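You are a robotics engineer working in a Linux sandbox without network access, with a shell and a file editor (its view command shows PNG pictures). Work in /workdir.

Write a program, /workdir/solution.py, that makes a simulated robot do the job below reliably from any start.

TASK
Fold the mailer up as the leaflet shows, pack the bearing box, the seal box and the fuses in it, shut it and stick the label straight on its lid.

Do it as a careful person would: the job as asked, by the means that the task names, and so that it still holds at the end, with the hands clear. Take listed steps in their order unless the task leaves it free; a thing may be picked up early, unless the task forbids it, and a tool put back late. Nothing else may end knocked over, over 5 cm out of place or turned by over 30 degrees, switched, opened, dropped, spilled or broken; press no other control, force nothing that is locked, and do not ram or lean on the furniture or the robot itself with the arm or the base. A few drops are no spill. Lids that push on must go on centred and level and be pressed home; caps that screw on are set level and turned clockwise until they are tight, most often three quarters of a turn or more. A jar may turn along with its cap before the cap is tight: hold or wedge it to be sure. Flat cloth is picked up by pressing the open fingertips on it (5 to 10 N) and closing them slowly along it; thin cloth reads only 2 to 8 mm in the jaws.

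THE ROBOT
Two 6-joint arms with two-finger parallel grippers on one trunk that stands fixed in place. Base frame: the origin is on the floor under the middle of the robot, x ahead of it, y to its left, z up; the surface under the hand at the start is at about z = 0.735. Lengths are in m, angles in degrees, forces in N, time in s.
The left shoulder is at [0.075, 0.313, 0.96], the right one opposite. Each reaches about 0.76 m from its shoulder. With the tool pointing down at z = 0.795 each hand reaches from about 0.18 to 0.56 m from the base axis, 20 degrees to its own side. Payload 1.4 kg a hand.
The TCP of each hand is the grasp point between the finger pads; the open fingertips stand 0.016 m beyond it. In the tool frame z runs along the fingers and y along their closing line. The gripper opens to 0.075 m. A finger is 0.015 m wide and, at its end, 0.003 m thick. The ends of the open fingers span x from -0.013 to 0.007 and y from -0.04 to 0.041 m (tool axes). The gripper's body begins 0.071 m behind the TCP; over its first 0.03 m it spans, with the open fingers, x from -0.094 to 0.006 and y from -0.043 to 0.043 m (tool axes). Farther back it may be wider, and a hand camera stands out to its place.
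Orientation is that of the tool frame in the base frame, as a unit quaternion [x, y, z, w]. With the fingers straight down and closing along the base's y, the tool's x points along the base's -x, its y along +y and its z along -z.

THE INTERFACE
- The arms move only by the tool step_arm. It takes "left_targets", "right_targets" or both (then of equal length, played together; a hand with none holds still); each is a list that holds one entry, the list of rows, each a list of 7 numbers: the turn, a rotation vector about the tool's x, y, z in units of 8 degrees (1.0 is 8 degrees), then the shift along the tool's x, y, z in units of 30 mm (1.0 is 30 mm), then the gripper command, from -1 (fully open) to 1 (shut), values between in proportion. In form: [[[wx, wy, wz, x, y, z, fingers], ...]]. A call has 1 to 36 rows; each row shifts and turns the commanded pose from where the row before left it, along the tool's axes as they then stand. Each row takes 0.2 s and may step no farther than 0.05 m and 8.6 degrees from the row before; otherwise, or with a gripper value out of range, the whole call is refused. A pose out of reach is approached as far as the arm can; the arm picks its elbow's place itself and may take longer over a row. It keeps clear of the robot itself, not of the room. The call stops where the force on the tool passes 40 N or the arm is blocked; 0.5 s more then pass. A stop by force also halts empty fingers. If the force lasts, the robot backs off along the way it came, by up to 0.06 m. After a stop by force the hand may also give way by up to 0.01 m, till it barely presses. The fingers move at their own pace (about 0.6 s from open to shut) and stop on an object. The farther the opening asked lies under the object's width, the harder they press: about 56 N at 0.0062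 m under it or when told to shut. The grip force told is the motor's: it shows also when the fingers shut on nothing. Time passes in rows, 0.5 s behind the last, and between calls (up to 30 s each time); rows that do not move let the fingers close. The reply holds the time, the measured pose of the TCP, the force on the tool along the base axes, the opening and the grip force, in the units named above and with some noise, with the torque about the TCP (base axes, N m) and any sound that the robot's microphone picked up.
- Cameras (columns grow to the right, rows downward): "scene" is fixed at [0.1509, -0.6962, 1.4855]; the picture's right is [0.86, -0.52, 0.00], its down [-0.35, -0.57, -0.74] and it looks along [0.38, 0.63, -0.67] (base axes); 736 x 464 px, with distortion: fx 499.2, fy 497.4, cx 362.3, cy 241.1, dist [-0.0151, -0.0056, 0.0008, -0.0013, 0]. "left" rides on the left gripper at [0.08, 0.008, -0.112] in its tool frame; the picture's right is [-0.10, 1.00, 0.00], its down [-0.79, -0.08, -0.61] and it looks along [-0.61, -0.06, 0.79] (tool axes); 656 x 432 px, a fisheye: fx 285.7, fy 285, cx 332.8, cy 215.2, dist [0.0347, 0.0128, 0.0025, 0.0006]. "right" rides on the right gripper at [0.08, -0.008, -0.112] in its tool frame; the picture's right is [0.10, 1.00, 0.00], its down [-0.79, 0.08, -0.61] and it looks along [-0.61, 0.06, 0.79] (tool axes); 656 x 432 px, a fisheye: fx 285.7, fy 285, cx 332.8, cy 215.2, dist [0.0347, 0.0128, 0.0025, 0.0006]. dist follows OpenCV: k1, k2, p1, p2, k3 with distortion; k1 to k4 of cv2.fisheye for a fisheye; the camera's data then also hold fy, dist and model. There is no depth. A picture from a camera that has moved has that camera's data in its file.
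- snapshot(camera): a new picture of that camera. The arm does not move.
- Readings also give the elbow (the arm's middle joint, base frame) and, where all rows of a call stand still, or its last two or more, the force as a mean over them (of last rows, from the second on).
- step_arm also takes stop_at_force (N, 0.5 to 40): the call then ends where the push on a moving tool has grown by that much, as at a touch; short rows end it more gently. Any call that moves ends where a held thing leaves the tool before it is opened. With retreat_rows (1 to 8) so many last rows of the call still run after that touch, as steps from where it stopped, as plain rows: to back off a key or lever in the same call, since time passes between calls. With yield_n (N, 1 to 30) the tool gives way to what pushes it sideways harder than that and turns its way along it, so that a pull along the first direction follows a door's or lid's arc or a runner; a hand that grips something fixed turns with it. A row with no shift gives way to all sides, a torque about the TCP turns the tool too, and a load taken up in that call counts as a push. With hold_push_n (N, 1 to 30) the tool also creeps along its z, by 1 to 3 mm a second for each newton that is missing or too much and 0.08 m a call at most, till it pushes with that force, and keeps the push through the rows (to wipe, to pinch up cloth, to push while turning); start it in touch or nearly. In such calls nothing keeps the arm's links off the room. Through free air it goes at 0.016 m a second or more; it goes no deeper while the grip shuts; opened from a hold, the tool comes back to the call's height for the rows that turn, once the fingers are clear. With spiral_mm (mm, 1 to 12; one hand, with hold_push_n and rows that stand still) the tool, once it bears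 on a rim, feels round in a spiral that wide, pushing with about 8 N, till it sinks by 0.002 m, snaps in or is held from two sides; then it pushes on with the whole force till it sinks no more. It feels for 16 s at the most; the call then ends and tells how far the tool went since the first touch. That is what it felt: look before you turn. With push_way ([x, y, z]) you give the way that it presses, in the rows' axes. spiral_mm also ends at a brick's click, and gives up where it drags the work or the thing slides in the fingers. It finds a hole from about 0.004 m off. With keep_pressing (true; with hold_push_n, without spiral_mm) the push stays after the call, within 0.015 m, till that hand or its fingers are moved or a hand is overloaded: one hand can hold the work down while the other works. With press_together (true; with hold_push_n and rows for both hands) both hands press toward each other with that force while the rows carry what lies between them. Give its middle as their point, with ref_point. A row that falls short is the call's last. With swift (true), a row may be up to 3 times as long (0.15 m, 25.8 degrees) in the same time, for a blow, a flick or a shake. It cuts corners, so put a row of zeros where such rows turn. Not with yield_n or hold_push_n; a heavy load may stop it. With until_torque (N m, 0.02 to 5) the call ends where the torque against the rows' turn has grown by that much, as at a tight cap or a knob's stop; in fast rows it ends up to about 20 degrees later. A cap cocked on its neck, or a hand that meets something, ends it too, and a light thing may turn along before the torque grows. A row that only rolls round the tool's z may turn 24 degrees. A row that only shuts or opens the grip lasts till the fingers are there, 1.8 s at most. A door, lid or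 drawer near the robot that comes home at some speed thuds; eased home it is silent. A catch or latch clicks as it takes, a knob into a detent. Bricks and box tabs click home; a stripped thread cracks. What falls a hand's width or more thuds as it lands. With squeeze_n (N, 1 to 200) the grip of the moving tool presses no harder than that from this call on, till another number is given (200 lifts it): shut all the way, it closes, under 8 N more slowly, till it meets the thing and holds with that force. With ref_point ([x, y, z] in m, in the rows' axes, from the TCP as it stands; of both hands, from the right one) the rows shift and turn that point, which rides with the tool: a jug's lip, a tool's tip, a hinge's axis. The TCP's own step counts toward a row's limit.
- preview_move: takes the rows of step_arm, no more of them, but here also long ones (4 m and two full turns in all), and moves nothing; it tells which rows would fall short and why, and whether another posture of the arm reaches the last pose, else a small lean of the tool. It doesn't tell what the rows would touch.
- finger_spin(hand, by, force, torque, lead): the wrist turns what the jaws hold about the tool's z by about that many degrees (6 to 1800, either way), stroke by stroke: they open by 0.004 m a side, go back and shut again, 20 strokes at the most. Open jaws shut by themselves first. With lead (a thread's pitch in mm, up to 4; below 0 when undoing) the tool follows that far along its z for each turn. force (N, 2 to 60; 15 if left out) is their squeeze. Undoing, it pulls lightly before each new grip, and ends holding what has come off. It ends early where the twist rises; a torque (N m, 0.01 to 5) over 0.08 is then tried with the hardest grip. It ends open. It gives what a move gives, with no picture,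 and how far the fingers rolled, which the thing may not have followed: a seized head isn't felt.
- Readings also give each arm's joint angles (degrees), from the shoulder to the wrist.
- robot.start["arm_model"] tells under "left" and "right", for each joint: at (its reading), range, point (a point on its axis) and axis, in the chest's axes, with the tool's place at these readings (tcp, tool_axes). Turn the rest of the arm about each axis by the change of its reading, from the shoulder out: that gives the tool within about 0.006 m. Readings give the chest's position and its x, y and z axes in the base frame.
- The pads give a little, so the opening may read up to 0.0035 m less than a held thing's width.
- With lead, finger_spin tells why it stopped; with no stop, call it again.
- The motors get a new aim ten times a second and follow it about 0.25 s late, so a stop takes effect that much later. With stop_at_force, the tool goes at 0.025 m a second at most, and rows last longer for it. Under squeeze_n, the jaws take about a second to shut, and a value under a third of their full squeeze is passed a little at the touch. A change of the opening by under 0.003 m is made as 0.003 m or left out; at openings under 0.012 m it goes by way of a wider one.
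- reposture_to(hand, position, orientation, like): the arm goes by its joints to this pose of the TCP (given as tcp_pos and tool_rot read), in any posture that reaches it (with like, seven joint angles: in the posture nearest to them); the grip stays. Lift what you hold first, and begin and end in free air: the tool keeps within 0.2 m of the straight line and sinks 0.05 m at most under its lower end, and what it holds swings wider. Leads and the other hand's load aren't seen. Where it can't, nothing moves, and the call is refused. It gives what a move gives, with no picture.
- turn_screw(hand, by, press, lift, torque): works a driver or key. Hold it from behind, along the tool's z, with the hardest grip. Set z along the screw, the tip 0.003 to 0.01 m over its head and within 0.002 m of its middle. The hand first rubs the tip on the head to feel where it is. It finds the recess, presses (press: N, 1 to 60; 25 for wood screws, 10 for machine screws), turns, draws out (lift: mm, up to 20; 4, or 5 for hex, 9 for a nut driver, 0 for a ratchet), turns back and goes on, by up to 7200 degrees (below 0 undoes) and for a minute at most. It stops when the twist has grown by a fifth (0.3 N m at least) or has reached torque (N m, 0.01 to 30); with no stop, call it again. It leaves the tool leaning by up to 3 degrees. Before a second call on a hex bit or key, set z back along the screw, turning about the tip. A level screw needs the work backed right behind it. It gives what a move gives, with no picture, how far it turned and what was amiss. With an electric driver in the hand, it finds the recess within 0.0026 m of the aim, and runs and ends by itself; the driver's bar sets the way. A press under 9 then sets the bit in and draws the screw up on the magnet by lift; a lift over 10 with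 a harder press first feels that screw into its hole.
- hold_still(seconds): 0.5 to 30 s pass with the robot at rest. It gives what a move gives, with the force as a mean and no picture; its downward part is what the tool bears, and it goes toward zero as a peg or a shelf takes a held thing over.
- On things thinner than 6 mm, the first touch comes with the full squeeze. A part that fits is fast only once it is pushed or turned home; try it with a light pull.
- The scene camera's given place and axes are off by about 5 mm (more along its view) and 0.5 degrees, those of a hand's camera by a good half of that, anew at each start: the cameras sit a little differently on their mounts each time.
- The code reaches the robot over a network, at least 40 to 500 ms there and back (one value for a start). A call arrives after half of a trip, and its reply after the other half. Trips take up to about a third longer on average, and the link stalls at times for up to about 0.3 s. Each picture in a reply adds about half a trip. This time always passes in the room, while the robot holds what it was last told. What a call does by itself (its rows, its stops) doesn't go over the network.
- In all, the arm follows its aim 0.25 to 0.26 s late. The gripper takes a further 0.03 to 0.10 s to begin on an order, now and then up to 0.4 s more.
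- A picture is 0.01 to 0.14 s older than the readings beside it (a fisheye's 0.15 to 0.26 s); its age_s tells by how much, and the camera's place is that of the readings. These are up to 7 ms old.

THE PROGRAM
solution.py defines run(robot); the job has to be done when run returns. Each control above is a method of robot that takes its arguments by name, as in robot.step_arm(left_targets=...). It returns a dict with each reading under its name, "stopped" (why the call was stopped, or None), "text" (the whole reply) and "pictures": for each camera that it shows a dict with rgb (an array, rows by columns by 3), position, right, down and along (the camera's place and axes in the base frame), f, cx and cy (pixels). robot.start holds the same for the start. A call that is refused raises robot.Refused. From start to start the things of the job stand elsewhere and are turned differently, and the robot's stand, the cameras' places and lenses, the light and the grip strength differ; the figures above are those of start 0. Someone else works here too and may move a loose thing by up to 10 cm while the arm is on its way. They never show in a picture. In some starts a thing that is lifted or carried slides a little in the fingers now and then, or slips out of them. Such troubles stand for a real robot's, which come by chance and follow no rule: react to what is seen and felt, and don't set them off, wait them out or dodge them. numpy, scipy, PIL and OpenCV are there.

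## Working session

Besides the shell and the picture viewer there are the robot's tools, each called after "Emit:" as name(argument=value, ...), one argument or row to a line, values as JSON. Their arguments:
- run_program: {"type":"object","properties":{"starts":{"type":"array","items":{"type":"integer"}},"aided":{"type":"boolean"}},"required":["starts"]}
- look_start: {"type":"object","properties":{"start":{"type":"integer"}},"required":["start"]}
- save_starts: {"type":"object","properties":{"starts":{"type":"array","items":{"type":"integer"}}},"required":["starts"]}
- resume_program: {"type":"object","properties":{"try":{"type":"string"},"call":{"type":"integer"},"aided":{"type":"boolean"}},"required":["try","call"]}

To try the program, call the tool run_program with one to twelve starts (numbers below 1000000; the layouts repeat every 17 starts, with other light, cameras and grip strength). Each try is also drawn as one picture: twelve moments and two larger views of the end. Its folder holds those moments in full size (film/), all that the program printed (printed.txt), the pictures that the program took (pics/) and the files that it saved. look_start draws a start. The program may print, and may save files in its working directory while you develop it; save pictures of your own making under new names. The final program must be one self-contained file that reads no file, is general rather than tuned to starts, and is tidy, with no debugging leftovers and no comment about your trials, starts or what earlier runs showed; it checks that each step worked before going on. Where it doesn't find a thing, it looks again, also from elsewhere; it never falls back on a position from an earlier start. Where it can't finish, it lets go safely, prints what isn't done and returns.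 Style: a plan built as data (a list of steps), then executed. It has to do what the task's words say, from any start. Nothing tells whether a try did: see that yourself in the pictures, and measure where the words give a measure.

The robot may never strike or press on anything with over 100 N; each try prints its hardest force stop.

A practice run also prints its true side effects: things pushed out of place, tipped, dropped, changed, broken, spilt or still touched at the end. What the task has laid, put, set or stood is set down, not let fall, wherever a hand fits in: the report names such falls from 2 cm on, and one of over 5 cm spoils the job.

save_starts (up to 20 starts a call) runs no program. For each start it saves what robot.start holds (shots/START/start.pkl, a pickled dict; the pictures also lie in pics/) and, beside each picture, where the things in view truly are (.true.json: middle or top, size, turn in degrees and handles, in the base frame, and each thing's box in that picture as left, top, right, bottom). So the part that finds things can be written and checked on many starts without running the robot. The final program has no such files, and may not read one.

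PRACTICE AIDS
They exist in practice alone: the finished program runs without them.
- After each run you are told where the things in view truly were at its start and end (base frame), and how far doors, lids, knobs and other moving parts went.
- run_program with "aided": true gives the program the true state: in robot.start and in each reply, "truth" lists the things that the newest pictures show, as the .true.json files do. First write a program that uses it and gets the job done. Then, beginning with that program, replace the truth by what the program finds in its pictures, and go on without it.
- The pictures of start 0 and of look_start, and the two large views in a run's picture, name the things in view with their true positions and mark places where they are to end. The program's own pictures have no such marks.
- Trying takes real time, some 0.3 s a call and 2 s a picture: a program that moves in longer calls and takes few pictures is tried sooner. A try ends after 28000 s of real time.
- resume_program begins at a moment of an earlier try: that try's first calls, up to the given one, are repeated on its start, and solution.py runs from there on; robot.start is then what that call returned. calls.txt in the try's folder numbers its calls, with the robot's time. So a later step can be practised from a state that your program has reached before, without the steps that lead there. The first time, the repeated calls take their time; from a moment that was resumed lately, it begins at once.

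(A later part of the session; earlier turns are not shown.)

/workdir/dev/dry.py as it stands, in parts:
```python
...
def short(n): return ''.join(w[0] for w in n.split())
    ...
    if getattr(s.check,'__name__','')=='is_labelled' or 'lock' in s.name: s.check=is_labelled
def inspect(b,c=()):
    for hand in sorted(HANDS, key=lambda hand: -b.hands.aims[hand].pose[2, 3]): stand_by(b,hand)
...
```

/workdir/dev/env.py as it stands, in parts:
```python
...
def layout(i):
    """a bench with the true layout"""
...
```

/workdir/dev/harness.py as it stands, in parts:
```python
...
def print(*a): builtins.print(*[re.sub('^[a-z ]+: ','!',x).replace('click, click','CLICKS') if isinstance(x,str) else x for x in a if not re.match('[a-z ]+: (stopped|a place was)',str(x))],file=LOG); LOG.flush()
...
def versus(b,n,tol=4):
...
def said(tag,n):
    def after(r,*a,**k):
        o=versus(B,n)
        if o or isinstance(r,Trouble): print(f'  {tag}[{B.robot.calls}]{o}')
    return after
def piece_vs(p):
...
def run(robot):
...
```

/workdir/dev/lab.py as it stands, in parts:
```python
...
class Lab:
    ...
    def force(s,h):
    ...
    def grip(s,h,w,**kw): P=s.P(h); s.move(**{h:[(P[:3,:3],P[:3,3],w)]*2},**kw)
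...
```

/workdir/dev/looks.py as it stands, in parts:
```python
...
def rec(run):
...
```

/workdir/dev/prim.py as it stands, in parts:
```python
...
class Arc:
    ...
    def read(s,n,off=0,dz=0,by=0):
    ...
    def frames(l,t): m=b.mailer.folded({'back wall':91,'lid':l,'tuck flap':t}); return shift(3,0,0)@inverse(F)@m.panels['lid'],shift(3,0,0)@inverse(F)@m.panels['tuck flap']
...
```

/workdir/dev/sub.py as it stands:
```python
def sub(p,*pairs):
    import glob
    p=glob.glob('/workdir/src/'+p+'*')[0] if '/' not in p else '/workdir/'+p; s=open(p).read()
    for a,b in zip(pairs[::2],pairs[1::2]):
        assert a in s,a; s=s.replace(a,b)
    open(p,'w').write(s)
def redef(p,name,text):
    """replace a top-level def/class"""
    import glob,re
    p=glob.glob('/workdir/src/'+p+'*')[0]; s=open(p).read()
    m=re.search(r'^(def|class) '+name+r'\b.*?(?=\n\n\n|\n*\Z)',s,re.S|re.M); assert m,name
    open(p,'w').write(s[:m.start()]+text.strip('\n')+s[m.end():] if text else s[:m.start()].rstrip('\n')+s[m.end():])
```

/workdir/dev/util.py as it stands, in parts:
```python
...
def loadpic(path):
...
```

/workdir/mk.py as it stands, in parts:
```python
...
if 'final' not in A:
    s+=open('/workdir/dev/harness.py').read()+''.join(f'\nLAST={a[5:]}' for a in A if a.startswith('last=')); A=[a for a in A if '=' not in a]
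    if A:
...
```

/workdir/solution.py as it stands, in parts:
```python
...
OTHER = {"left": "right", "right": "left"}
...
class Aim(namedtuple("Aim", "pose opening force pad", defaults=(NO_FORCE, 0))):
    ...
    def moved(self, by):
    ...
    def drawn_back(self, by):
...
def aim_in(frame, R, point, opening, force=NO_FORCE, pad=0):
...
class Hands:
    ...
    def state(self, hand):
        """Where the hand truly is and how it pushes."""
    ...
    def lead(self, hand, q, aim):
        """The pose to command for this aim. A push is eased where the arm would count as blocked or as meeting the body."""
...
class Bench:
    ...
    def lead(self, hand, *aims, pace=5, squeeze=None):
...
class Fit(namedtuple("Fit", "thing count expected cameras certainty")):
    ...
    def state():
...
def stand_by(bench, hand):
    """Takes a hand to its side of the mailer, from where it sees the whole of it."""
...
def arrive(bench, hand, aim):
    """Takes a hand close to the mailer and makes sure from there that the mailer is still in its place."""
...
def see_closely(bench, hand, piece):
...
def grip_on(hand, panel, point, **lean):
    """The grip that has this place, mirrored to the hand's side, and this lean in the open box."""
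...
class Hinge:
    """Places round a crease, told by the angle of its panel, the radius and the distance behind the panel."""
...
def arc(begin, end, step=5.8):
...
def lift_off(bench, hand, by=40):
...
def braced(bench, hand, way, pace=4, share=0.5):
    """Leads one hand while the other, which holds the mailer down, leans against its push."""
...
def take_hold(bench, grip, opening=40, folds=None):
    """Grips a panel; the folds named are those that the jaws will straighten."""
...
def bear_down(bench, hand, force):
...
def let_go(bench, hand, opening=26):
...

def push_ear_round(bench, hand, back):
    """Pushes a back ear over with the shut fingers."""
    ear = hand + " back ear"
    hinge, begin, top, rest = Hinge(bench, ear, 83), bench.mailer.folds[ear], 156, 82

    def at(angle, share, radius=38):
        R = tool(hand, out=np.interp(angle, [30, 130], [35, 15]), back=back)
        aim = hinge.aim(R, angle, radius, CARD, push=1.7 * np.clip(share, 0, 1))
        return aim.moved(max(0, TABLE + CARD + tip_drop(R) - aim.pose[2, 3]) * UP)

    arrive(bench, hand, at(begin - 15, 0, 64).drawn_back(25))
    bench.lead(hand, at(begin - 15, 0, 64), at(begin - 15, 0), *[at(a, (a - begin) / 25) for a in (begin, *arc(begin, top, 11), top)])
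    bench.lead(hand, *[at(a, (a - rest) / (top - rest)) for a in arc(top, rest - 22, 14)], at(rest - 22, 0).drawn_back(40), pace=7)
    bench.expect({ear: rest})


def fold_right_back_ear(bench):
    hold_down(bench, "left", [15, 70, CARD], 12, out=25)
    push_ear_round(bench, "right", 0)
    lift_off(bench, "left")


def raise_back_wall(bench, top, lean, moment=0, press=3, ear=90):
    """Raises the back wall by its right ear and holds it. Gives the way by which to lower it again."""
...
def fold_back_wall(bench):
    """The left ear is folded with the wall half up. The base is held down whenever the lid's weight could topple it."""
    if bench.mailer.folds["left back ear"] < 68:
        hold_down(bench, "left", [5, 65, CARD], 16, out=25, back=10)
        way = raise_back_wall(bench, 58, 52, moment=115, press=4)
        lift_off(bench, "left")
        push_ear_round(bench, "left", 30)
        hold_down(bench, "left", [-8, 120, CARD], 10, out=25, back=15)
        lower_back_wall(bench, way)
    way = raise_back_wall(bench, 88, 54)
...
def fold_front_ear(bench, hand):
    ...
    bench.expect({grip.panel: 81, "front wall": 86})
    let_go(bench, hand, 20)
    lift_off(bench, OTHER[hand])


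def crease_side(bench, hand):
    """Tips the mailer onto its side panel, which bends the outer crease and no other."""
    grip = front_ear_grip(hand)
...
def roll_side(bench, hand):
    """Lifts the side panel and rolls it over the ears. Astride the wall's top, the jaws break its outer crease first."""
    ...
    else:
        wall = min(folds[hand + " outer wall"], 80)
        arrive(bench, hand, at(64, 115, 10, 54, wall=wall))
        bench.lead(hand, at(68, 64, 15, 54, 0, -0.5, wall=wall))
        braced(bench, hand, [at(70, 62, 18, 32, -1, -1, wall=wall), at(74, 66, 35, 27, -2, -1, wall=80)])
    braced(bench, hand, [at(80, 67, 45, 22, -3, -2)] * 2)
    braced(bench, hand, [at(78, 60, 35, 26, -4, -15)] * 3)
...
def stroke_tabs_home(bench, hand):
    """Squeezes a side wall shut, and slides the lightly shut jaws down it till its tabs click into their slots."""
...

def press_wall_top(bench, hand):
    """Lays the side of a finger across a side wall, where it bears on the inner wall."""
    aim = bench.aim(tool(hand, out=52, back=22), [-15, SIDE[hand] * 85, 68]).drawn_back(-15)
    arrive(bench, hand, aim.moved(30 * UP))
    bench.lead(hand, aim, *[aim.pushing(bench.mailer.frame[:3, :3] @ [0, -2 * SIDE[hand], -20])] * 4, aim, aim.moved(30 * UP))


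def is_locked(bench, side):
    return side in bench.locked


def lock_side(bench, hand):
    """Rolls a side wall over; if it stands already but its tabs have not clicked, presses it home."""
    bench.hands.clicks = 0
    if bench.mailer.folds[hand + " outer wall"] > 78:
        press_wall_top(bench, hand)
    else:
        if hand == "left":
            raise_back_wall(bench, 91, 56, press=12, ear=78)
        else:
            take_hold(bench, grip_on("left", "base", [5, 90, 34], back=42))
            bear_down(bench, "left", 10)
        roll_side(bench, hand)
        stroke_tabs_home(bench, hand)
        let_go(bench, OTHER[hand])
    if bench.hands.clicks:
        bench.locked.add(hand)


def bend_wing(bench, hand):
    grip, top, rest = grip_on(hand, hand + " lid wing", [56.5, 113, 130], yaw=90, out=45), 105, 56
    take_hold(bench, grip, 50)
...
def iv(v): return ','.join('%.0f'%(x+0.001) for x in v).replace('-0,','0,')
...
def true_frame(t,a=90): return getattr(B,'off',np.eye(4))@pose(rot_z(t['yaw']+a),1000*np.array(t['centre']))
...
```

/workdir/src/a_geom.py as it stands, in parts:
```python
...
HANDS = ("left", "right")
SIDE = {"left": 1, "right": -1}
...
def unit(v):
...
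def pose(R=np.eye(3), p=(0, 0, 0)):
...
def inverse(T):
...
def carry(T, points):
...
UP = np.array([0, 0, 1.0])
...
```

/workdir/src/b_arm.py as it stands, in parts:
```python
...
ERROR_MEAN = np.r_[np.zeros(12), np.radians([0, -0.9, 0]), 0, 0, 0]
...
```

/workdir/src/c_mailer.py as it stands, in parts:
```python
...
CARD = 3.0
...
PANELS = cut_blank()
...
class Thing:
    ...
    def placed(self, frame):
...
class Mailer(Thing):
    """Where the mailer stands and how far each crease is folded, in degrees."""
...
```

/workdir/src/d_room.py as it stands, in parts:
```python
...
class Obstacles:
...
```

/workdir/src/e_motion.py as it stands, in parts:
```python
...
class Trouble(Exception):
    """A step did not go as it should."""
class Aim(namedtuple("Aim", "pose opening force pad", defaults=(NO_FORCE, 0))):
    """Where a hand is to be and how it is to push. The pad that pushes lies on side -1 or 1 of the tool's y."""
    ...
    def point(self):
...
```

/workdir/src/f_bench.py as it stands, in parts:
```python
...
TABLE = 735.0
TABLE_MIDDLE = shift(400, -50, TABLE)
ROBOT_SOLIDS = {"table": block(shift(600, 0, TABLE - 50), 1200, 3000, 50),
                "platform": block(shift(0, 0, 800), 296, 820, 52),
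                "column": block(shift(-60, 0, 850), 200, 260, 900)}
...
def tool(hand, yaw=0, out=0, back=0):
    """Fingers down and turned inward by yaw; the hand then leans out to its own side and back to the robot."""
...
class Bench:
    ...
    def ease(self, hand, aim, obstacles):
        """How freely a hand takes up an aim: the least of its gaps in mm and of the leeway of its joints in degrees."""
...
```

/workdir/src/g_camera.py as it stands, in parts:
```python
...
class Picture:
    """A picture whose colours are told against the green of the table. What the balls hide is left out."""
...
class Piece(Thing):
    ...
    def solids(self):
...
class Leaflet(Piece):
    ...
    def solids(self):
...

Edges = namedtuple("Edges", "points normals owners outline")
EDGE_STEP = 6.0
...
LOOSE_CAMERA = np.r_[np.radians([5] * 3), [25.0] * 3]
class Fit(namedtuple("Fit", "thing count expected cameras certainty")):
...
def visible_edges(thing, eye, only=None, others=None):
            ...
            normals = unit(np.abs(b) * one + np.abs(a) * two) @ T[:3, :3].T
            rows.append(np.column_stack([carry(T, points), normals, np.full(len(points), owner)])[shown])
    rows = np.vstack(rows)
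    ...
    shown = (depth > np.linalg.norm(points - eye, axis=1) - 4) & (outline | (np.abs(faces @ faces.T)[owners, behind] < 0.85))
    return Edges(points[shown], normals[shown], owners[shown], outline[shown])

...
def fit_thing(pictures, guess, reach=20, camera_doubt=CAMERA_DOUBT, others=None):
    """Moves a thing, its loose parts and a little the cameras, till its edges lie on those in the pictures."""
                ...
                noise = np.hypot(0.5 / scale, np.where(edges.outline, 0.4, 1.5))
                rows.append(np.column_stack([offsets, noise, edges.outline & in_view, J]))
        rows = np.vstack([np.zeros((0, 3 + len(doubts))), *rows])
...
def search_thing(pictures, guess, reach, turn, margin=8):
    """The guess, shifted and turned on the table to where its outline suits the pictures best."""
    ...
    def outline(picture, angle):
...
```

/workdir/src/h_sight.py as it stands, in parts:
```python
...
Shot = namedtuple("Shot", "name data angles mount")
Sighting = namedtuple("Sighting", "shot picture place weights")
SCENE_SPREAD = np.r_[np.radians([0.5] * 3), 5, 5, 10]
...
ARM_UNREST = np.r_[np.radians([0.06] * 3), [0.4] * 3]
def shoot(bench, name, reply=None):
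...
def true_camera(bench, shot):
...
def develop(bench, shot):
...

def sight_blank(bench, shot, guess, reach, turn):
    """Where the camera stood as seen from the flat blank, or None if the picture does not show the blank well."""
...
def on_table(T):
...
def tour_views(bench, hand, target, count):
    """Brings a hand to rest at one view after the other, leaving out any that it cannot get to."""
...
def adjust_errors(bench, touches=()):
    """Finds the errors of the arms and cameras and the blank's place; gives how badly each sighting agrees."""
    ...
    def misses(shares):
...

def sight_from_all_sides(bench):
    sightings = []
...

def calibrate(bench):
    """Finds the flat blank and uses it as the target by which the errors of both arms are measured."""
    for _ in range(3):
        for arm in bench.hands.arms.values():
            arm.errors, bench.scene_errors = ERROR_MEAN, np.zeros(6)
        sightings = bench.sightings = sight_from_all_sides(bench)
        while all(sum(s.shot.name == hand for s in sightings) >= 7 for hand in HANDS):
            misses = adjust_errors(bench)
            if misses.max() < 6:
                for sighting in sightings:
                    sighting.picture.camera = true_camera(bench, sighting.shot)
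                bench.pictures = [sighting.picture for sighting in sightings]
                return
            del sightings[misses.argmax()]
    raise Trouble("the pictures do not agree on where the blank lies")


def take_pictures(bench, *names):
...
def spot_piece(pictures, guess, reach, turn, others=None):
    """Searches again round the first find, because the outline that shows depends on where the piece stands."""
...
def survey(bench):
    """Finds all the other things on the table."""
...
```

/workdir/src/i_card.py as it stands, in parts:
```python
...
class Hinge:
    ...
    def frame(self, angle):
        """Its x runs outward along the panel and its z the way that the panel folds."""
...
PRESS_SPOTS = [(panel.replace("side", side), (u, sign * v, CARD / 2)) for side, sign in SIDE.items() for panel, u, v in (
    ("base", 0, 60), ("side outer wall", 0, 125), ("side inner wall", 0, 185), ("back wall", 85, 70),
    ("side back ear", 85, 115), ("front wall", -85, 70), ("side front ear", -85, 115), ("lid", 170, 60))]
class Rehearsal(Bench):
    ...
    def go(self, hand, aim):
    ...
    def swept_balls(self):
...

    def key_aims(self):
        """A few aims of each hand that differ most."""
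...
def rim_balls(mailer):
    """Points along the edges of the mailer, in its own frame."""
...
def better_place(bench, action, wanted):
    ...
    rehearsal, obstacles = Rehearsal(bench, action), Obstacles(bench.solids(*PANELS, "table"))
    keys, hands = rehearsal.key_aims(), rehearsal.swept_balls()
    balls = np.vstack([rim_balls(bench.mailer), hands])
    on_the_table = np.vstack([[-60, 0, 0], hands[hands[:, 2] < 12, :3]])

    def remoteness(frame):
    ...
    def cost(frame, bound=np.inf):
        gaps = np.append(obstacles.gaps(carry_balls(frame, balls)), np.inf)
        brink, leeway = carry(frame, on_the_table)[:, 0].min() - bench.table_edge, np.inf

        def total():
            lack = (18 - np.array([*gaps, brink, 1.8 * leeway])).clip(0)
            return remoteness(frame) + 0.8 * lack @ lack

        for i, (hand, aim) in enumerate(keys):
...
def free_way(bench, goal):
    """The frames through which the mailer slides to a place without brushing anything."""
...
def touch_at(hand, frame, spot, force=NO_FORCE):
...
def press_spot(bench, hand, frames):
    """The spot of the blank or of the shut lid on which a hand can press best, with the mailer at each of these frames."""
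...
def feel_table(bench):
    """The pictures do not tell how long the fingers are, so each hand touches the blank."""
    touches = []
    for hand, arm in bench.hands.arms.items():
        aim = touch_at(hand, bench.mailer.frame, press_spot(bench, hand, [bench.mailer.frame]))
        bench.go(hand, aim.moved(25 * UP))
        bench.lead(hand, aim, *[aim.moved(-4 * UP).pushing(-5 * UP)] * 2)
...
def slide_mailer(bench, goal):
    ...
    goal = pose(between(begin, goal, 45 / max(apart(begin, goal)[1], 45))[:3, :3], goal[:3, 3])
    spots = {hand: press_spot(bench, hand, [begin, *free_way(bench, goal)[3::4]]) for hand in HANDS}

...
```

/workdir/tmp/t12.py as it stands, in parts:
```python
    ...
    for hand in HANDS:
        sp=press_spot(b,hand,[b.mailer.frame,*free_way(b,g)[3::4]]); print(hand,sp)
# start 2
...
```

View /workdir/tmp/m.png

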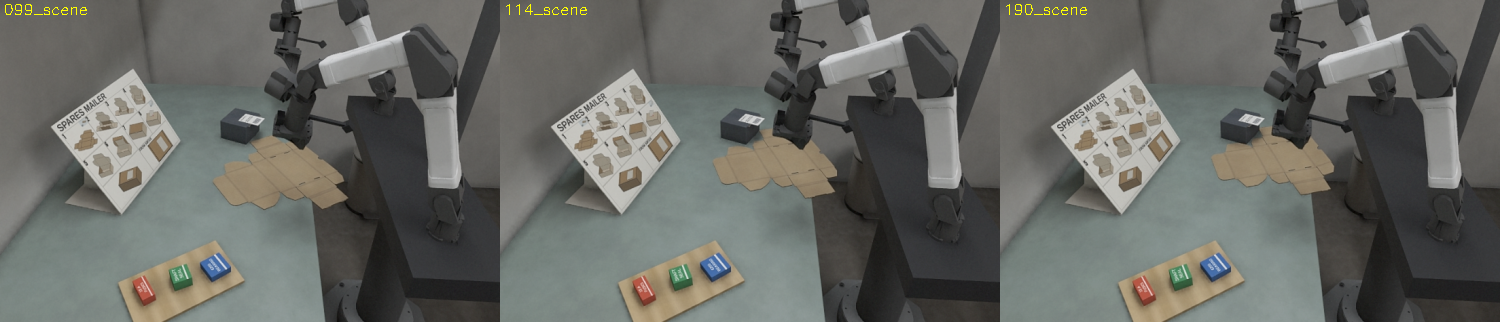

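```bash
cd /workdir && export OMP_NUM_THREADS=1 OPENBLAS_NUM_THREADS=1 && python - <<'E'
import sys; sys.path.insert(0,'dev')
from sub import *
sub('i_','''    keys, hands = rehearsal.key_aims(), rehearsal.swept_balls()
    balls = np.vstack([rim_balls(bench.mailer), hands])
    on_the_table = np.vstack([[-60, 0, 0], hands[hands[:, 2] < 12, :3]])
''','''    keys, balls = rehearsal.key_aims(), np.vstack([rim_balls(bench.mailer), rehearsal.swept_balls()])
    on_the_table = np.vstack([[-50, 0, 0], *rehearsal.pressed_points()])
''','''.min() - bench.table_edge, np.inf

        def total():
            lack = (18 - np.array([*gaps, brink, 1.8 * leeway])).clip(0)
            return remoteness(frame) + 0.8 * lack @ lack
''','''.min() - bench.table_edge, np.inf

        def total():
            room = np.array([*gaps, brink + 10, 1.8 * leeway])
            return remoteness(frame) + (0.8 * (18 - room).clip(0) ** 2 + 8 * (4 - room).clip(0) ** 2).sum()
''','''    def key_aims(self):''','''    def pressed_points(self):
        return [aim.point for aims in self.noted.values() for aim in aims if aim.force[2] < -8]

    def key_aims(self):''')
redef('i_','press_spot','''def press_spots(bench, frames):
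    """The spots of the blank or of the shut lid on which the hands can press best, with the mailer at each of these frames."""
    obstacles, panels = Obstacles(bench.solids(*PANELS, "table")), bench.mailer.placed(np.eye(4)).panels

    def rating(hand, spot, frame):
        aim, handy = touch_at(hand, frame, spot), [375, frame[1, 3] + SIDE[hand] * 135, TABLE]
        return min(bench.ease(hand, aim, obstacles), aim.point[0] - bench.table_edge - 10, 20) - 0.1 * np.linalg.norm(aim.point - handy)

    spots = [(panel, carry(panels[panel], spot) + CARD / 2 * UP) for panel, spot in PRESS_SPOTS]
    flat = [spot for panel, spot in spots if (panel == "lid" if bench.mailer.folds["lid"] > 60 else spot[2] < 8)]
    left, right = (np.min([[rating(hand, spot, frame) for spot in flat] for frame in frames], axis=0) for hand in HANDS)
    across = np.min([np.subtract.outer(y, y) for y in (carry(frame, flat)[:, 1] for frame in frames)], axis=0)
    pair = np.unravel_index(np.argmax(np.add.outer(left, right) + np.minimum(across, 70)), across.shape)
    return {hand: flat[i] for hand, i in zip(HANDS, pair)}
''')
sub('i_','''    touches = []
    for hand, arm in bench.hands.arms.items():
        aim = touch_at(hand, bench.mailer.frame, press_spot(bench, hand, [bench.mailer.frame]))
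''','''    touches = []
    for hand, spot in press_spots(bench, [bench.mailer.frame]).items():
        arm, aim = bench.hands.arms[hand], touch_at(hand, bench.mailer.frame, spot)
''','''{hand: press_spot(bench, hand, [begin, *free_way(bench, goal)[3::4]]) for hand in HANDS}''','''press_spots(bench, [begin, *free_way(bench, goal)[3::4]])''')
sub('g_','"points normals owners outline")','"points normals owners outline grazed")',
'''            rows.append(np.column_stack([carry(T, points), normals, np.full(len(points), owner)])[shown])''',
'''            grazed = 60 * np.abs(unit(rays)[:, 2]) + height < 9
            rows.append(np.column_stack([carry(T, points), normals, np.full(len(points), owner), grazed])[shown])''',
'owners[shown], outline[shown])','owners[shown], outline[shown], rows[shown, 7] > 0)',
'edges.outline & in_view, J','edges.outline & in_view & ~edges.grazed, J')
redef('h_','sight_blank','''def sight_blank(bench, shot, picture, reach, turn):
    """Where the camera stood as seen from the flat blank, or None if the picture does not show the blank well."""
    picture.camera = true_camera(bench, shot)
    blank = search_thing([picture], replace(bench.mailer, doubts=bench.mailer.doubts * 1e-4), reach, turn, margin=14)
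    fit = fit_thing([picture], blank, 40, LOOSE_CAMERA, {"platform": ROBOT_SOLIDS["platform"]})
    if fit.share < 0.62 or fit.count < 90:
        return None
    spread = 2 * np.linalg.inv(fit.certainty[-7:, -7:])[:6, :6] + np.diag(ARM_UNREST ** 2)
    return Sighting(shot, inverse(blank.frame) @ fit.cameras[0], np.linalg.cholesky(np.linalg.inv(spread)).T)
''')
sub('h_','"shot picture place weights"','"shot place weights"')
redef('h_','sight_from_all_sides','''def picture_blank(bench):
    """Takes pictures of the flat blank with the arms in many postures."""
    views, unfound = [], bench.mailer

    def look(name):
        shot = shoot(bench, name)
        views.append((shot, develop(bench, shot)))
        if bench.mailer is unfound and (sighting := sight_blank(bench, *views[-1], 400, 180)):
            bench.mailer = Mailer(on_table(true_camera(bench, shot) @ inverse(sighting.place)))

    rests = {hand: Aim(pose(tool(hand, out=15, back=5), carry(TABLE_MIDDLE, [-60, SIDE[hand] * 330, 230])), 0) for hand in HANDS}
    for hand in HANDS:
        bench.go(hand, rests[hand])
    for name in ("scene", *HANDS):
        look(name)
    for hand in HANDS:
        for _ in tour_views(bench, hand, carry(bench.mailer.frame, [50, 0, 0]), 8):
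            look(hand)
        bench.go(hand, rests[hand])
    return views
''')
redef('h_','calibrate','''def calibrate(bench):
    """Finds the flat blank and uses it as the target by which the errors of both arms are measured."""
    for _ in range(3):
        for arm in bench.hands.arms.values():
            arm.errors, bench.scene_errors = ERROR_MEAN, np.zeros(6)
        views = picture_blank(bench)
        for reach, turn in ((110, 20), (30, 5)):
            bench.sightings = list(filter(None, (sight_blank(bench, *view, reach, turn) for view in views)))
            while bench.sightings and (misses := adjust_errors(bench)).max() > 6:
                del bench.sightings[misses.argmax()]
        if all(sum(s.shot.name == hand for s in bench.sightings) >= 7 for hand in HANDS):
            for shot, picture in views:
                picture.camera = true_camera(bench, shot)
            bench.pictures = [picture for _, picture in views]
            return
    raise Trouble("the pictures do not agree on where the blank lies")
''')
E
sed -i 's/^def inspect(b,c=()):/def inspect(b,c=(),m=()):/' dev/dry.py
cat > dev/cal.py <<'E'
# cal.py runs: offline calibration + survey from recorded pictures
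import sys; A=sys.argv[1:]; sys.argv[1:]=[]
exec(open('/workdir/dev/looks.py').read())
def one(run):
    global picture_blank,find_piece
    R=rec(run); b=layout(int(run.split('start')[1])%17); tr=dict(b.pieces); b.pieces={}; T=b.mailer.frame; Q=R['pics'][:19]; D=[loadpic(p['file']) for p in Q]; o=[run]
    views=[(Shot(p['name'],d,p['angles'],p['mount']),Picture(d,p['camera'],np.float64(p['balls']))) for d,p in zip(D,Q)]
    def picture_blank(b):
        b.mailer=Mailer(TABLE_MIDDLE)
        for i,v in enumerate(views):
            if s:=sight_blank(b,*v,400,180): b.mailer=Mailer(on_table(true_camera(b,v[0])@inverse(s.place))); o.append(f'first{i}'); break
        return views
    calibrate(b); o.append(f'n={len(b.sightings)} miss {adjust_errors(b).max():.1f} {np.round((inverse(T)@b.mailer.frame)[:2,3])}')
    def find_piece(bench,guess,reach,turn,least=0.7):
        f=spot_piece(bench.pictures,guess,reach,turn); o.append(short(guess.name)+' %.2f/%d %s;'%(f.share,f.count,np.round(f.thing.frame[:2,3]-tr[guess.name].frame[:2,3]))); bench.pieces[guess.name]=f.thing; return f.thing
    survey(b); return ' '.join(o)+f' {b.table_edge}'
from multiprocessing import get_context
with get_context('fork').Pool(2) as p:
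    for o in p.imap(one,A): print(o)
E
time python dev/cal.py 078_start2 078_start5 078_start7 078_start10 078_start15; time python dev/dry.py 2 5 6 10 11
```

```text
078_start2 first0 n=19 miss 2.8 [-1.  2.] bb 0.91/372 [-2.  4.]; sb 0.84/294 [-2.  3.]; f 0.98/389 [-3.  4.]; b 0.89/1292 [-2.  4.]; f 0.47/510 [1. 4.]; l 0.87/374 [-1.  4.]; l 0.98/1050 [-2.  4.]; 153.0
078_start5 first0 n=19 miss 2.3 [ 3. -1.] bb 0.96/432 [3. 1.]; sb 0.90/337 [4. 1.]; f 0.82/278 [4. 1.]; b 0.93/1235 [4. 1.]; f 0.50/568 [ 5. -5.]; l 0.91/494 [-0. -1.]; l 0.98/1188 [ 3. -4.]; 278.0
078_start7 first0 n=19 miss 3.0 [11. -4.] bb 1.00/630 [15.  0.]; sb 1.00/480 [15.  0.]; f 1.00/347 [14.  1.]; b 0.80/1418 [14.  1.]; f 0.62/633 [17. -3.]; l 0.92/378 [9. 2.]; l 0.97/1028 [13.  1.]; 238.0
078_start10 first0 n=19 miss 2.5 [5. 1.] bb 0.97/526 [6. 4.]; sb 0.91/456 [7. 5.]; f 0.84/424 [6. 5.]; b 0.87/1513 [5. 4.]; f 0.54/571 [12. -0.]; l 0.89/435 [3. 6.]; l 0.98/1206 [3. 7.]; 333.0
078_start15 first1 n=18 miss 3.0 [-1.  7.] bb 0.95/335 [-3. -1.]; sb 0.84/287 [-4. -3.]; f 0.91/284 [-3. -3.]; b 0.88/1094 [-5. -2.]; f 0.49/587 [-2. -5.]; l 0.86/497 [-8. -1.]; l 0.94/848 [-5. -5.]; 173.0
## 2 |0 ml:cmdbody=-7 @350,-155,-20 |1 @340,-140,20 |4 @370,-110,-30 |5 @410,-110,-20 |9 @430,-110,-10 |10 @430,-50,0 |11 @400,-50,0 |16 r:J4=5 |19 @410,-50,10 T1118
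## 5 |0 @370,-65,-0 |3 @350,-35,10 |4 @370,-65,0 |9 @400,-65,0 |10 @390,-35,0 |16 @420,-35,0 |17 l:J4=2 |19 @410,-35,10 |20 @400,-50,0 T1110
## 6 |0 @370,-65,-0 |9 @400,-50,0 |16 r:J4=5 |17 l:J4=5 |19 @410,-35,10 |20 @400,-50,0 T1025
## 10 |0 @390,-125,10 r:J4=6 |2 @390,-50,10 |3 @390,25,10 |4 @390,-80,0 |13 ml:table=5 ml:board=-4 x2 |14 @400,-50,0 |16 r:J4=5 |17 l:J4=5 |19 @410,-35,10 |20 @400,-50,0 T1128
## 11 |0 @370,-65,-0 |9 @400,-50,0 |16 r:J4=5 |17 @390,-80,0 |19 @410,-35,10 |20 @400,-50,0 T1055
real	0m57.806s
user	1m35.685s
sys	0m0.545s

real	0m47.236s
user	1m30.155s
sys	0m2.937s
```

```bash
cd /workdir && cat mk.py
python - <<'E'
s=open('dev/harness.py').read()
s=s.replace("""        o=versus(B,n)
""","""        o=versus(B,n)
        if tag=='glance' and 'PEEK' in globals(): develop(B,shoot(B,PEEK))
""")
open('dev/harness.py','w').write(s)
E
python mk.py 078_start10 9 last=9; printf "\nPEEK='scene'\nPLAN[9].tries=1\n" >> solution.py
```

```text
# mk.py [final] [last=N] [run step]: builds solution.py (with harness unless final); prints the call to resume from
import sys,glob,pickle,base64
A=sys.argv[1:]; s=''.join(open(f).read() for f in sorted(glob.glob('/workdir/src/*.py')))
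if 'final' not in A:
    s+=open('/workdir/dev/harness.py').read()+''.join(f'\nLAST={a[5:]}' for a in A if a.startswith('last=')); A=[a for a in A if '=' not in a]
    if A:
        d=glob.glob(f'/workdir/runs/{A[0]}*')[0]; S=pickle.load(open(d+'/rec.pkl','rb'))['states'][int(A[1]) if len(A)<3 else A[2]]
        s+=f'\nFIRST={A[1]}\nSTATE={base64.b64encode(pickle.dumps(S))!r}\n'; print(d.split('/')[-1],S['call'])
open('/workdir/solution.py','w').write(s+'\n'*('final' not in sys.argv)); compile(s,'s','exec')
078_start10 385
```

Emit:
resume_program(
  try="078_start10",
  call=385,
  aided=true,
)

```text
start 10: the program ran to its end; ended at 1046 s after 38 calls; force stops 0; side effects: none; picture: runs/079_start10/film.png
truly, at the start (base frame, m): mailer middle [0.454, 0.063, 0.736], turned -85.0 degrees; bearing box middle [0.583, 0.346, 0.753], turned -51.0 degrees; mailer inside top [0.458, 0.063, 0.738], turned -85.0 degrees; seal box middle [0.659, 0.385, 0.758], turned -62.0 degrees; fuses middle [0.735, 0.425, 0.755], turned -52.0 degrees; label middle [0.533, -0.298, 0.81], turned -113.0 degrees; mailer right front ear middle [0.38, -0.059, 0.736], turned to -0.0 degrees (shut 90.0, open 0.0); mailer front wall middle [0.369, 0.055, 0.736], turned to 0.0 degrees (shut 90.0, open 0.0); mailer right outer wall middle [0.465, -0.059, 0.736], turned to -0.0 degrees (shut 90.0, open 0.0); mailer right wall top middle [0.468, -0.092, 0.736], turned to 0.0 degrees (shut 90.0, open 0.0); mailer right inner wall middle [0.471, -0.123, 0.736], turned to 0.0 degrees (shut 90.0, open 0.0); mailer right back ear middle [0.548, -0.044, 0.736], turned to 0.0 degrees (shut 90.0, open 0.0); mailer left front ear middle [0.36, 0.169, 0.736], turned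 to -0.0 degrees (shut 90.0, open 0.0); mailer back wall middle [0.539, 0.07, 0.736], turned to -0.0 degrees (shut 90.0, open 0.0); mailer left outer wall middle [0.443, 0.185, 0.736], turned to -0.0 degrees (shut 90.0, open 0.0); mailer right lid wing middle [0.633, -0.025, 0.736], turned to 0.0 degrees (shut 90.0, open 0.0)
truly, at the end (base frame, m): mailer middle [0.399, -0.064, 0.736], turned -95.0 degrees; bearing box middle [0.583, 0.346, 0.753], turned -51.0 degrees; mailer inside top [0.403, -0.065, 0.738], turned -95.0 degrees; seal box middle [0.659, 0.385, 0.758], turned -62.0 degrees; fuses middle [0.735, 0.425, 0.755], turned -52.0 degrees; label middle [0.533, -0.298, 0.81], turned -113.0 degrees; mailer left wall top middle [0.411, 0.065, 0.785], turned to 41.5 degrees (shut 90.0, open 0.0); mailer right inner wall middle [0.382, -0.249, 0.749], turned to 0.7 degrees (shut 90.0, open 0.0); mailer left inner wall middle [0.408, 0.038, 0.799], turned to 65.9 degrees (shut 90.0, open 0.0); mailer right wall top middle [0.384, -0.218, 0.744], turned to 1.0 degrees (shut 90.0, open 0.0); mailer left outer wall middle [0.409, 0.047, 0.759], turned to 50.9 degrees (shut 90.0, open 0.0); mailer left front ear middle [0.373, 0.031, 0.766], turned to 83.0 degrees (shut 90.0, open 0.0); mailer right outer wall middle [0.387, -0.186, 0.74], turned to 7.1 degrees (shut 90.0, open 0.0); mailer right lid wing middle [0.52, -0.179, 0.822], turned to 0.1 degrees (shut 90.0, open 0.0); mailer right back ear middle [0.446, -0.163, 0.774], turned to 80.3 degrees (shut 90.0, open 0.0); mailer right front ear middle [0.356, -0.155, 0.766], turned to 80.6 degrees (shut 90.0, open 0.0)
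truly, parts that move: mailer right front ear turns from 90 (shut) to 0 (open) degrees: -0 at the start, -75.2 to 156.6 on the way, 80.6 at the end; mailer front wall turns from 90 (shut) to 0 (open) degrees: 0 at the start, -0.1 to 160.1 on the way, 85.4 at the end; mailer right outer wall turns from 90 (shut) to 0 (open) degrees: -0 at the start, -0.1 to 38.7 on the way, 7.1 at the end; mailer right wall top turns from 90 (shut) to 0 (open) degrees: 0 at the start, 0 to 1.8 on the way, 1 at the end; mailer right inner wall turns from 90 (shut) to 0 (open) degrees: 0 at the start, 0 to 0.8 on the way, 0.7 at the end; mailer right back ear turns from 90 (shut) to 0 (open) degrees: 0 at the start, 0 to 158.5 on the way, 80.3 at the end; mailer left front ear turns from 90 (shut) to 0 (open) degrees: -0 at the start, -75.2 to 157.3 on the way, 83 at the end; mailer back wall turns from 90 (shut) to 0 (open) degrees: -0 at the start, -0 to 92.3 on the way, 49 at the end
reached 9 cpu 3
```

```bash
cd /workdir; ./lgr 079 9 1 12; ./tf 079 0 999 fw bw lfe lbe low lwt liw
```

```text
[397] l-18,123,88 d0,-3,2 F0,-2,-1 w0.0 low=70
[398] l-19,78,83 d-1,-2,3 F1,-4,-4 w19.6 liw=17 lwt=29 low=90
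[399] l-19,67,78 d-1,-7,6 F1,0,-3 w43.9 liw=20 lwt=46 low=90
[400] l-16,77,73 d2,-3,6 F1,-3,-3 w22.4 M-3,-1,2 liw=14 lwt=46 low=90
[401] l-12,75,59 d6,-3,-1 F2,-1,-12 w25.8 M-3,-1,2 liw=53 lwt=69 low=90
[403] l-12,66,55 d6,-2,7 F1,-2,-5 w28.7 M-3,-1,2 liw=50 lwt=72 low=90
[404] l-13,68,16 d5,-2,-2 F-1,1,-1 w26.0 M-3,-1,2 liw=88 lwt=73 low=89
[405] l-16,92,13 d2,2,-5 F-1,1,-0 w13.9 liw=108 lwt=69 row=7
[406] l-17,92,23 d1,2,7 F7,1,-27 w8.8 R27 liw=111 lwt=69 row=6
[407] l-17,90,23 d1,0,5 F1,-1,-3 w13.9 lwt=69 row=6
[408] l-16,88,13 d2,-2,-3 F-1,1,-0 w28.1 lwt=63 row=6
[409] l-18,92,12 d0,2,-6 F-1,0,-0 w13.9 liw=110 lwt=67 row=7
[0]-/-/81/87/15/1/1 [386]88/40/-/-/-/-/- [390]88/40/-/87/-/-/- [391]88/92/-/-/-/-/1 [392]88/92/-/-/-/1/1 [393]-/92/-/-/15/1/1 [397]-/-/87/-/70/7/6 [398]-/-/90/90/90/29/17 [399]-/-/90/90/90/46/20 [400]-/-/91/91/90/46/14 [401]-/-/90/90/90/69/53 [402]-/-/90/90/90/72/54 [403]-/-/90/90/90/72/50 [404]-/-/89/90/89/73/88 [405]-/-/90/90/90/69/108 [406]-/-/90/90/90/69/111 [407]-/-/90/90/90/69/105 [408]-/-/89/90/89/63/102 [409]-/-/90/90/90/67/110 [410]-/-/90/90/90/75/106 [411]-/-/90/90/90/73/106 [413]-/-/90/90/90/68/110 [414]-/-/90/90/90/69/111 [415]-/-/90/90/90/67/107 [416]-/-/89/90/89/62/102 [417]-/-/83/-/-/42/67 [418]85/-/83/-/51/42/66 [419]85/49/-/-/-/42/- [420]-/-/83/-/51/42/66 
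```

```bash
cd /workdir && export OMP_NUM_THREADS=1 OPENBLAS_NUM_THREADS=1 && python - <<'E'
import sys; sys.path.insert(0,'dev')
from sub import *
sub('i_','''def push_ear_round(bench, hand, back):
    """Pushes a back ear over with the shut fingers."""
    ear = hand + " back ear"
    hinge, begin, top, rest = Hinge(bench, ear, 83), bench.mailer.folds[ear], 156, 82
''','''def push_ear_round(bench, hand, ear, back):
    """Pushes an ear over with the shut fingers."""
    hinge, begin, top, rest = Hinge(bench, ear, 83 if "back" in ear else -83), bench.mailer.folds[ear], 156, 82
''','push_ear_round(bench, "right", 0)','push_ear_round(bench, "right", "right back ear", 0)','push_ear_round(bench, "left", 30)','push_ear_round(bench, "left", "left back ear", 30)',
'''    let_go(bench, hand, 20)
    lift_off(bench, OTHER[hand])
''','''    let_go(bench, hand, 20)
    if hand == "left":
        # If this ear stood out, the first side wall would lift it and jam on it.
        push_ear_round(bench, hand, grip.panel, 0)
    lift_off(bench, OTHER[hand])
''',
'''        wall = min(folds[hand + " outer wall"], 80)
        arrive(bench, hand, at(64, 115, 10, 54, wall=wall))
        bench.lead(hand, at(68, 64, 15, 54, 0, -0.5, wall=wall))
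        braced(bench, hand, [at(70, 62, 18, 32, -1, -1, wall=wall), at(74, 66, 35, 27, -2, -1, wall=80)])
''','''        wall = folds[hand + " outer wall"]
        arrive(bench, hand, at(106, 90, 12, 54, pad=1, wall=wall))
        bench.lead(hand, at(102, 46, 12, 54, pad=1, wall=wall))
        braced(bench, hand, [at(95, 46, 12, 54, pad=1, wall=wall), at(95, 48, 30, 50, -1, pad=1, wall=72), at(95, 50, 45, 46, -3, pad=1)])
''')
redef('i_','press_wall_top','''def press_wall_top(bench, hand):
    """Bears on the top of a rolled side wall, drags it upright and presses it flat."""
    wall = hand + " outer wall"
    at, begin = partial(Hinge(bench, wall, -12).aim, tool(hand, 90, 10, 10), radius=63, behind=-3, opening=12), bench.mailer.folds[wall]
    arrive(bench, hand, at(begin).moved(30 * UP))
    begin = bench.mailer.folds[wall]
    bench.lead(hand, at(begin), *[at(angle, push=(angle - 45) / 15, inward=6) for angle in (begin, *arc(begin, 90))], pace=4)
    bench.lead(hand, *[at(90, radius=58, push=3, inward=27)] * 8, at(90, radius=60, push=2, inward=4))
    bench.lead(hand, *[at(angle, push=(angle - begin) / 20, inward=3) for angle in arc(90, begin, 10)], at(begin).moved(30 * UP))


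def push_front_wall_in(bench, hand):
    at = partial(Hinge(bench, "front wall", SIDE[hand] * 55).aim, tool(hand, out=20, back=20), 91, 46)
    bench.go(hand, at(30).moved(35 * UP))
    bench.lead(hand, at(26), *[at(10, push=2)] * 3, at(28), at(30).moved(35 * UP))
''')
redef('i_','lock_side','''def lock_side(bench, hand):
    """Rolls a side wall over. One that has sprung back, or that stands without having clicked, is pressed on its top."""
    bench.hands.clicks, wall = 0, bench.mailer.folds[hand + " outer wall"]
    if wall > 78:
        press_wall_top(bench, hand)
    else:
        if hand == "left":
            raise_back_wall(bench, 91, 56, press=12, ear=78)
            push_front_wall_in(bench, hand)
        else:
            take_hold(bench, grip_on("left", "base", [5, 90, 34], back=42))
            bear_down(bench, "left", 10)
        if wall > 30:
            press_wall_top(bench, hand)
        roll_side(bench, hand)
        stroke_tabs_home(bench, hand)
        let_go(bench, OTHER[hand])
    if bench.hands.clicks:
        bench.locked.add(hand)
''')
E
python dev/dry.py 0 10; python mk.py 079_start10 9 end last=9; printf "\nPLAN[9].tries=1\n" >> solution.py
```

```text
## 0 |3 @370,-65,0 |9 @400,-50,0 l:cmdbody=3 |10 @400,-35,0 |16 r:J4=5 |17 l:J4=2 |19 @410,-35,10 |20 @400,-50,0 T1064
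## 10 |0 @390,-125,10 r:J4=6 |2 @390,-50,10 |3 @390,25,10 |4 @390,-80,0 |9 l:cmdbody=-5 |13 ml:table=5 ml:board=-4 x2 |14 @400,-50,0 |16 r:J4=5 |17 l:J4=5 |19 @410,-35,10 |20 @400,-50,0 T1152
079_start10 423
```

Emit:
resume_program(
  try="079_start10",
  call=423,
  aided=true,
)

```text
start 10: the program ran to its end; ended at 1135 s after 30 calls; force stops 0; side effects: none; picture: runs/080_start10/film.png
truly, at the start (base frame, m): mailer middle [0.454, 0.063, 0.736], turned -85.0 degrees; bearing box middle [0.583, 0.346, 0.753], turned -51.0 degrees; mailer inside top [0.458, 0.063, 0.738], turned -85.0 degrees; seal box middle [0.659, 0.385, 0.758], turned -62.0 degrees; fuses middle [0.735, 0.425, 0.755], turned -52.0 degrees; label middle [0.533, -0.298, 0.81], turned -113.0 degrees; mailer right front ear middle [0.38, -0.059, 0.736], turned to -0.0 degrees (shut 90.0, open 0.0); mailer front wall middle [0.369, 0.055, 0.736], turned to 0.0 degrees (shut 90.0, open 0.0); mailer right outer wall middle [0.465, -0.059, 0.736], turned to -0.0 degrees (shut 90.0, open 0.0); mailer right wall top middle [0.468, -0.092, 0.736], turned to 0.0 degrees (shut 90.0, open 0.0); mailer right inner wall middle [0.471, -0.123, 0.736], turned to 0.0 degrees (shut 90.0, open 0.0); mailer right back ear middle [0.548, -0.044, 0.736], turned to 0.0 degrees (shut 90.0, open 0.0); mailer left front ear middle [0.36, 0.169, 0.736], turned to -0.0 degrees (shut 90.0, open 0.0); mailer back wall middle [0.539, 0.07, 0.736], turned to -0.0 degrees (shut 90.0, open 0.0); mailer left outer wall middle [0.443, 0.185, 0.736], turned to -0.0 degrees (shut 90.0, open 0.0); mailer right lid wing middle [0.633, -0.025, 0.736], turned to 0.0 degrees (shut 90.0, open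 0.0)
truly, at the end (base frame, m): mailer middle [0.398, -0.065, 0.736], turned -96.0 degrees; bearing box middle [0.583, 0.346, 0.753], turned -51.0 degrees; mailer inside top [0.402, -0.065, 0.738], turned -96.0 degrees; seal box middle [0.659, 0.385, 0.758], turned -62.0 degrees; fuses middle [0.735, 0.425, 0.755], turned -52.0 degrees; label middle [0.533, -0.298, 0.81], turned -113.0 degrees; mailer right lid wing middle [0.444, -0.173, 0.85], turned to 0.1 degrees (shut 90.0, open 0.0); mailer right inner wall middle [0.379, -0.25, 0.748], turned to 0.6 degrees (shut 90.0, open 0.0); mailer left lid wing middle [0.465, 0.032, 0.85], turned to -1.2 degrees (shut 90.0, open 0.0); mailer right wall top middle [0.382, -0.219, 0.743], turned to 0.9 degrees (shut 90.0, open 0.0); mailer left wall top middle [0.407, 0.025, 0.795], turned to 80.7 degrees (shut 90.0, open 0.0); mailer right outer wall middle [0.386, -0.187, 0.74], turned to 6.4 degrees (shut 90.0, open 0.0); mailer left outer wall middle [0.407, 0.028, 0.766], turned to 89.6 degrees (shut 90.0, open 0.0); mailer right back ear middle [0.42, -0.163, 0.764], turned to 77.6 degrees (shut 90.0, open 0.0); mailer right front ear middle [0.357, -0.155, 0.764], turned to 80.5 degrees (shut 90.0, open 0.0); mailer left inner wall middle [0.406, 0.021, 0.767], turned to 98.5 degrees (shut 90.0, open 0.0)
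truly, parts that move: mailer right front ear turns from 90 (shut) to 0 (open) degrees: -0 at the start, -0 to 81 on the way, 80.5 at the end; mailer front wall turns from 90 (shut) to 0 (open) degrees: 0 at the start, 0 to 92.4 on the way, 91.3 at the end; mailer right outer wall turns from 90 (shut) to 0 (open) degrees: -0 at the start, -0 to 14.9 on the way, 6.4 at the end; mailer right wall top turns from 90 (shut) to 0 (open) degrees: 0 at the start, 0 to 1.2 on the way, 0.9 at the end; mailer right inner wall turns from 90 (shut) to 0 (open) degrees: 0 at the start, 0 to 0.7 on the way, 0.6 at the end; mailer right back ear turns from 90 (shut) to 0 (open) degrees: 0 at the start, 0 to 90.2 on the way, 77.6 at the end; mailer left front ear turns from 90 (shut) to 0 (open) degrees: -0 at the start, -0 to 90.6 on the way, 89.5 at the end; mailer back wall turns from 90 (shut) to 0 (open) degrees: -0 at the start, -0 to 92.4 on the way, 90.5 at the end
reached all cpu 3
```

```bash
cd /workdir; ./lgs 080 9 1 26 | sed 's/\(w[0-9.]*\) [lr][-0-9,]* d[-0-9,]* F[-0-9,]* w[0-9.]*/\1/; s/ row=[0-9]//'; ./tf 080 0 999 fw lfe
```

```text
[427] r58,-91,36 d-1,-1,-2 F0,0,0 w2.0
[428] r34,-96,29 d0,-1,-1 F-1,0,-6 w2.0 bw=92
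[431] l-86,56,82 d0,1,-1 F0,0,-0 w0.0
[434] l-14,112,64 d-2,22,-1 F0,-6,-7 w11.9 lwt=59 liw=58 low=69
[435] l-14,110,61 d-2,20,-0 F0,-5,-5 w11.9 lwt=93 liw=15 low=67
[436] l-14,131,78 d-2,-2,-2 F0,0,1 w12.1 lwt=60 liw=25
[439] l-18,130,29 d0,0,1 F0,-1,-1 w53.6 lwt=69 liw=32
[440] l-18,104,47 d0,9,-3 F1,-6,-2 w45.6 lwt=58 liw=31 low=78
[441] l-22,79,65 d-4,-1,-2 F1,-2,-1 w22.3 lwt=64 liw=40 low=88
[442] l-18,75,48 d0,-3,-12 F0,2,-6 w25.7 lwt=82 low=88
[444] l-19,68,46 d-1,0,-2 F0,0,-2 w28.6 lwt=86 liw=50 low=88
[445] l-18,69,13 d0,-1,-5 F0,1,-1 w28.7 lwt=90 low=89
>[446] !CLICKS
[446] l-20,92,12 d-2,2,-6 F-1,1,0 w13.9
[447] l-32,91,97 d-1,0,-1 F0,0,0 w75.0
[448] r6,-98,64 d0,0,-1 F-1,0,1 w26.2
insp[453] liw=98
[453] @402,-64,-6 low=90 
[0]-/83 [424]85/- [429]85/83 [431]92/88 [432]-/88 [434]-/89 [436]-/88 [440]-/89 [445]-/90 [449]91/- [450]-/90 
```

```bash
cd /workdir; python mk.py; cat >> solution.py <<'E'

def peel_test(bench):
    def at(x, z, opening=0):
        return aim_in(bench.pieces["label"].frame, bench.label_lean, [x, 0, z], opening)
    def say():
        r=bench.hands.reply; t=bench.robot.th['label']; L=inverse(bench.pieces['label'].frame)
        print('   ft',r['right_ft_force'],r['right_ft_torque'],'g',r['right_gripper_force'],'tip',iv(carry(L,bench.hands.state('right').point)),'lab',iv(carry(L,true_frame(t)[:3,3])),t['tilt'])
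    stand_by(bench,'left')
    bench.go("right", at(-28, 3, 30).drawn_back(30))
    bench.pieces["label"] = see_closely(bench, "right", bench.pieces["label"]); say()
    print(bench.hands.reply['right_joint angles'])
    bench.lead("right", at(-28, 3, 30).drawn_back(22), at(-28, 2, 30), pace=4); say()
    try: bench.lead("right", *[at(-27, 7)] * 4, pace=3, squeeze=200)
    except Trouble: print(bench.hands.reply['text'][:400])
    say()
    for a in (at(-27,7),at(-21, 23), at(-14, 45), at(-14, 80)):
        with suppress(Trouble): bench.lead("right", a, pace=3)
        say()
    raise Trouble('done')
def carry_out(b,s): peel_test(b)
E
```

```text
(no output)
```

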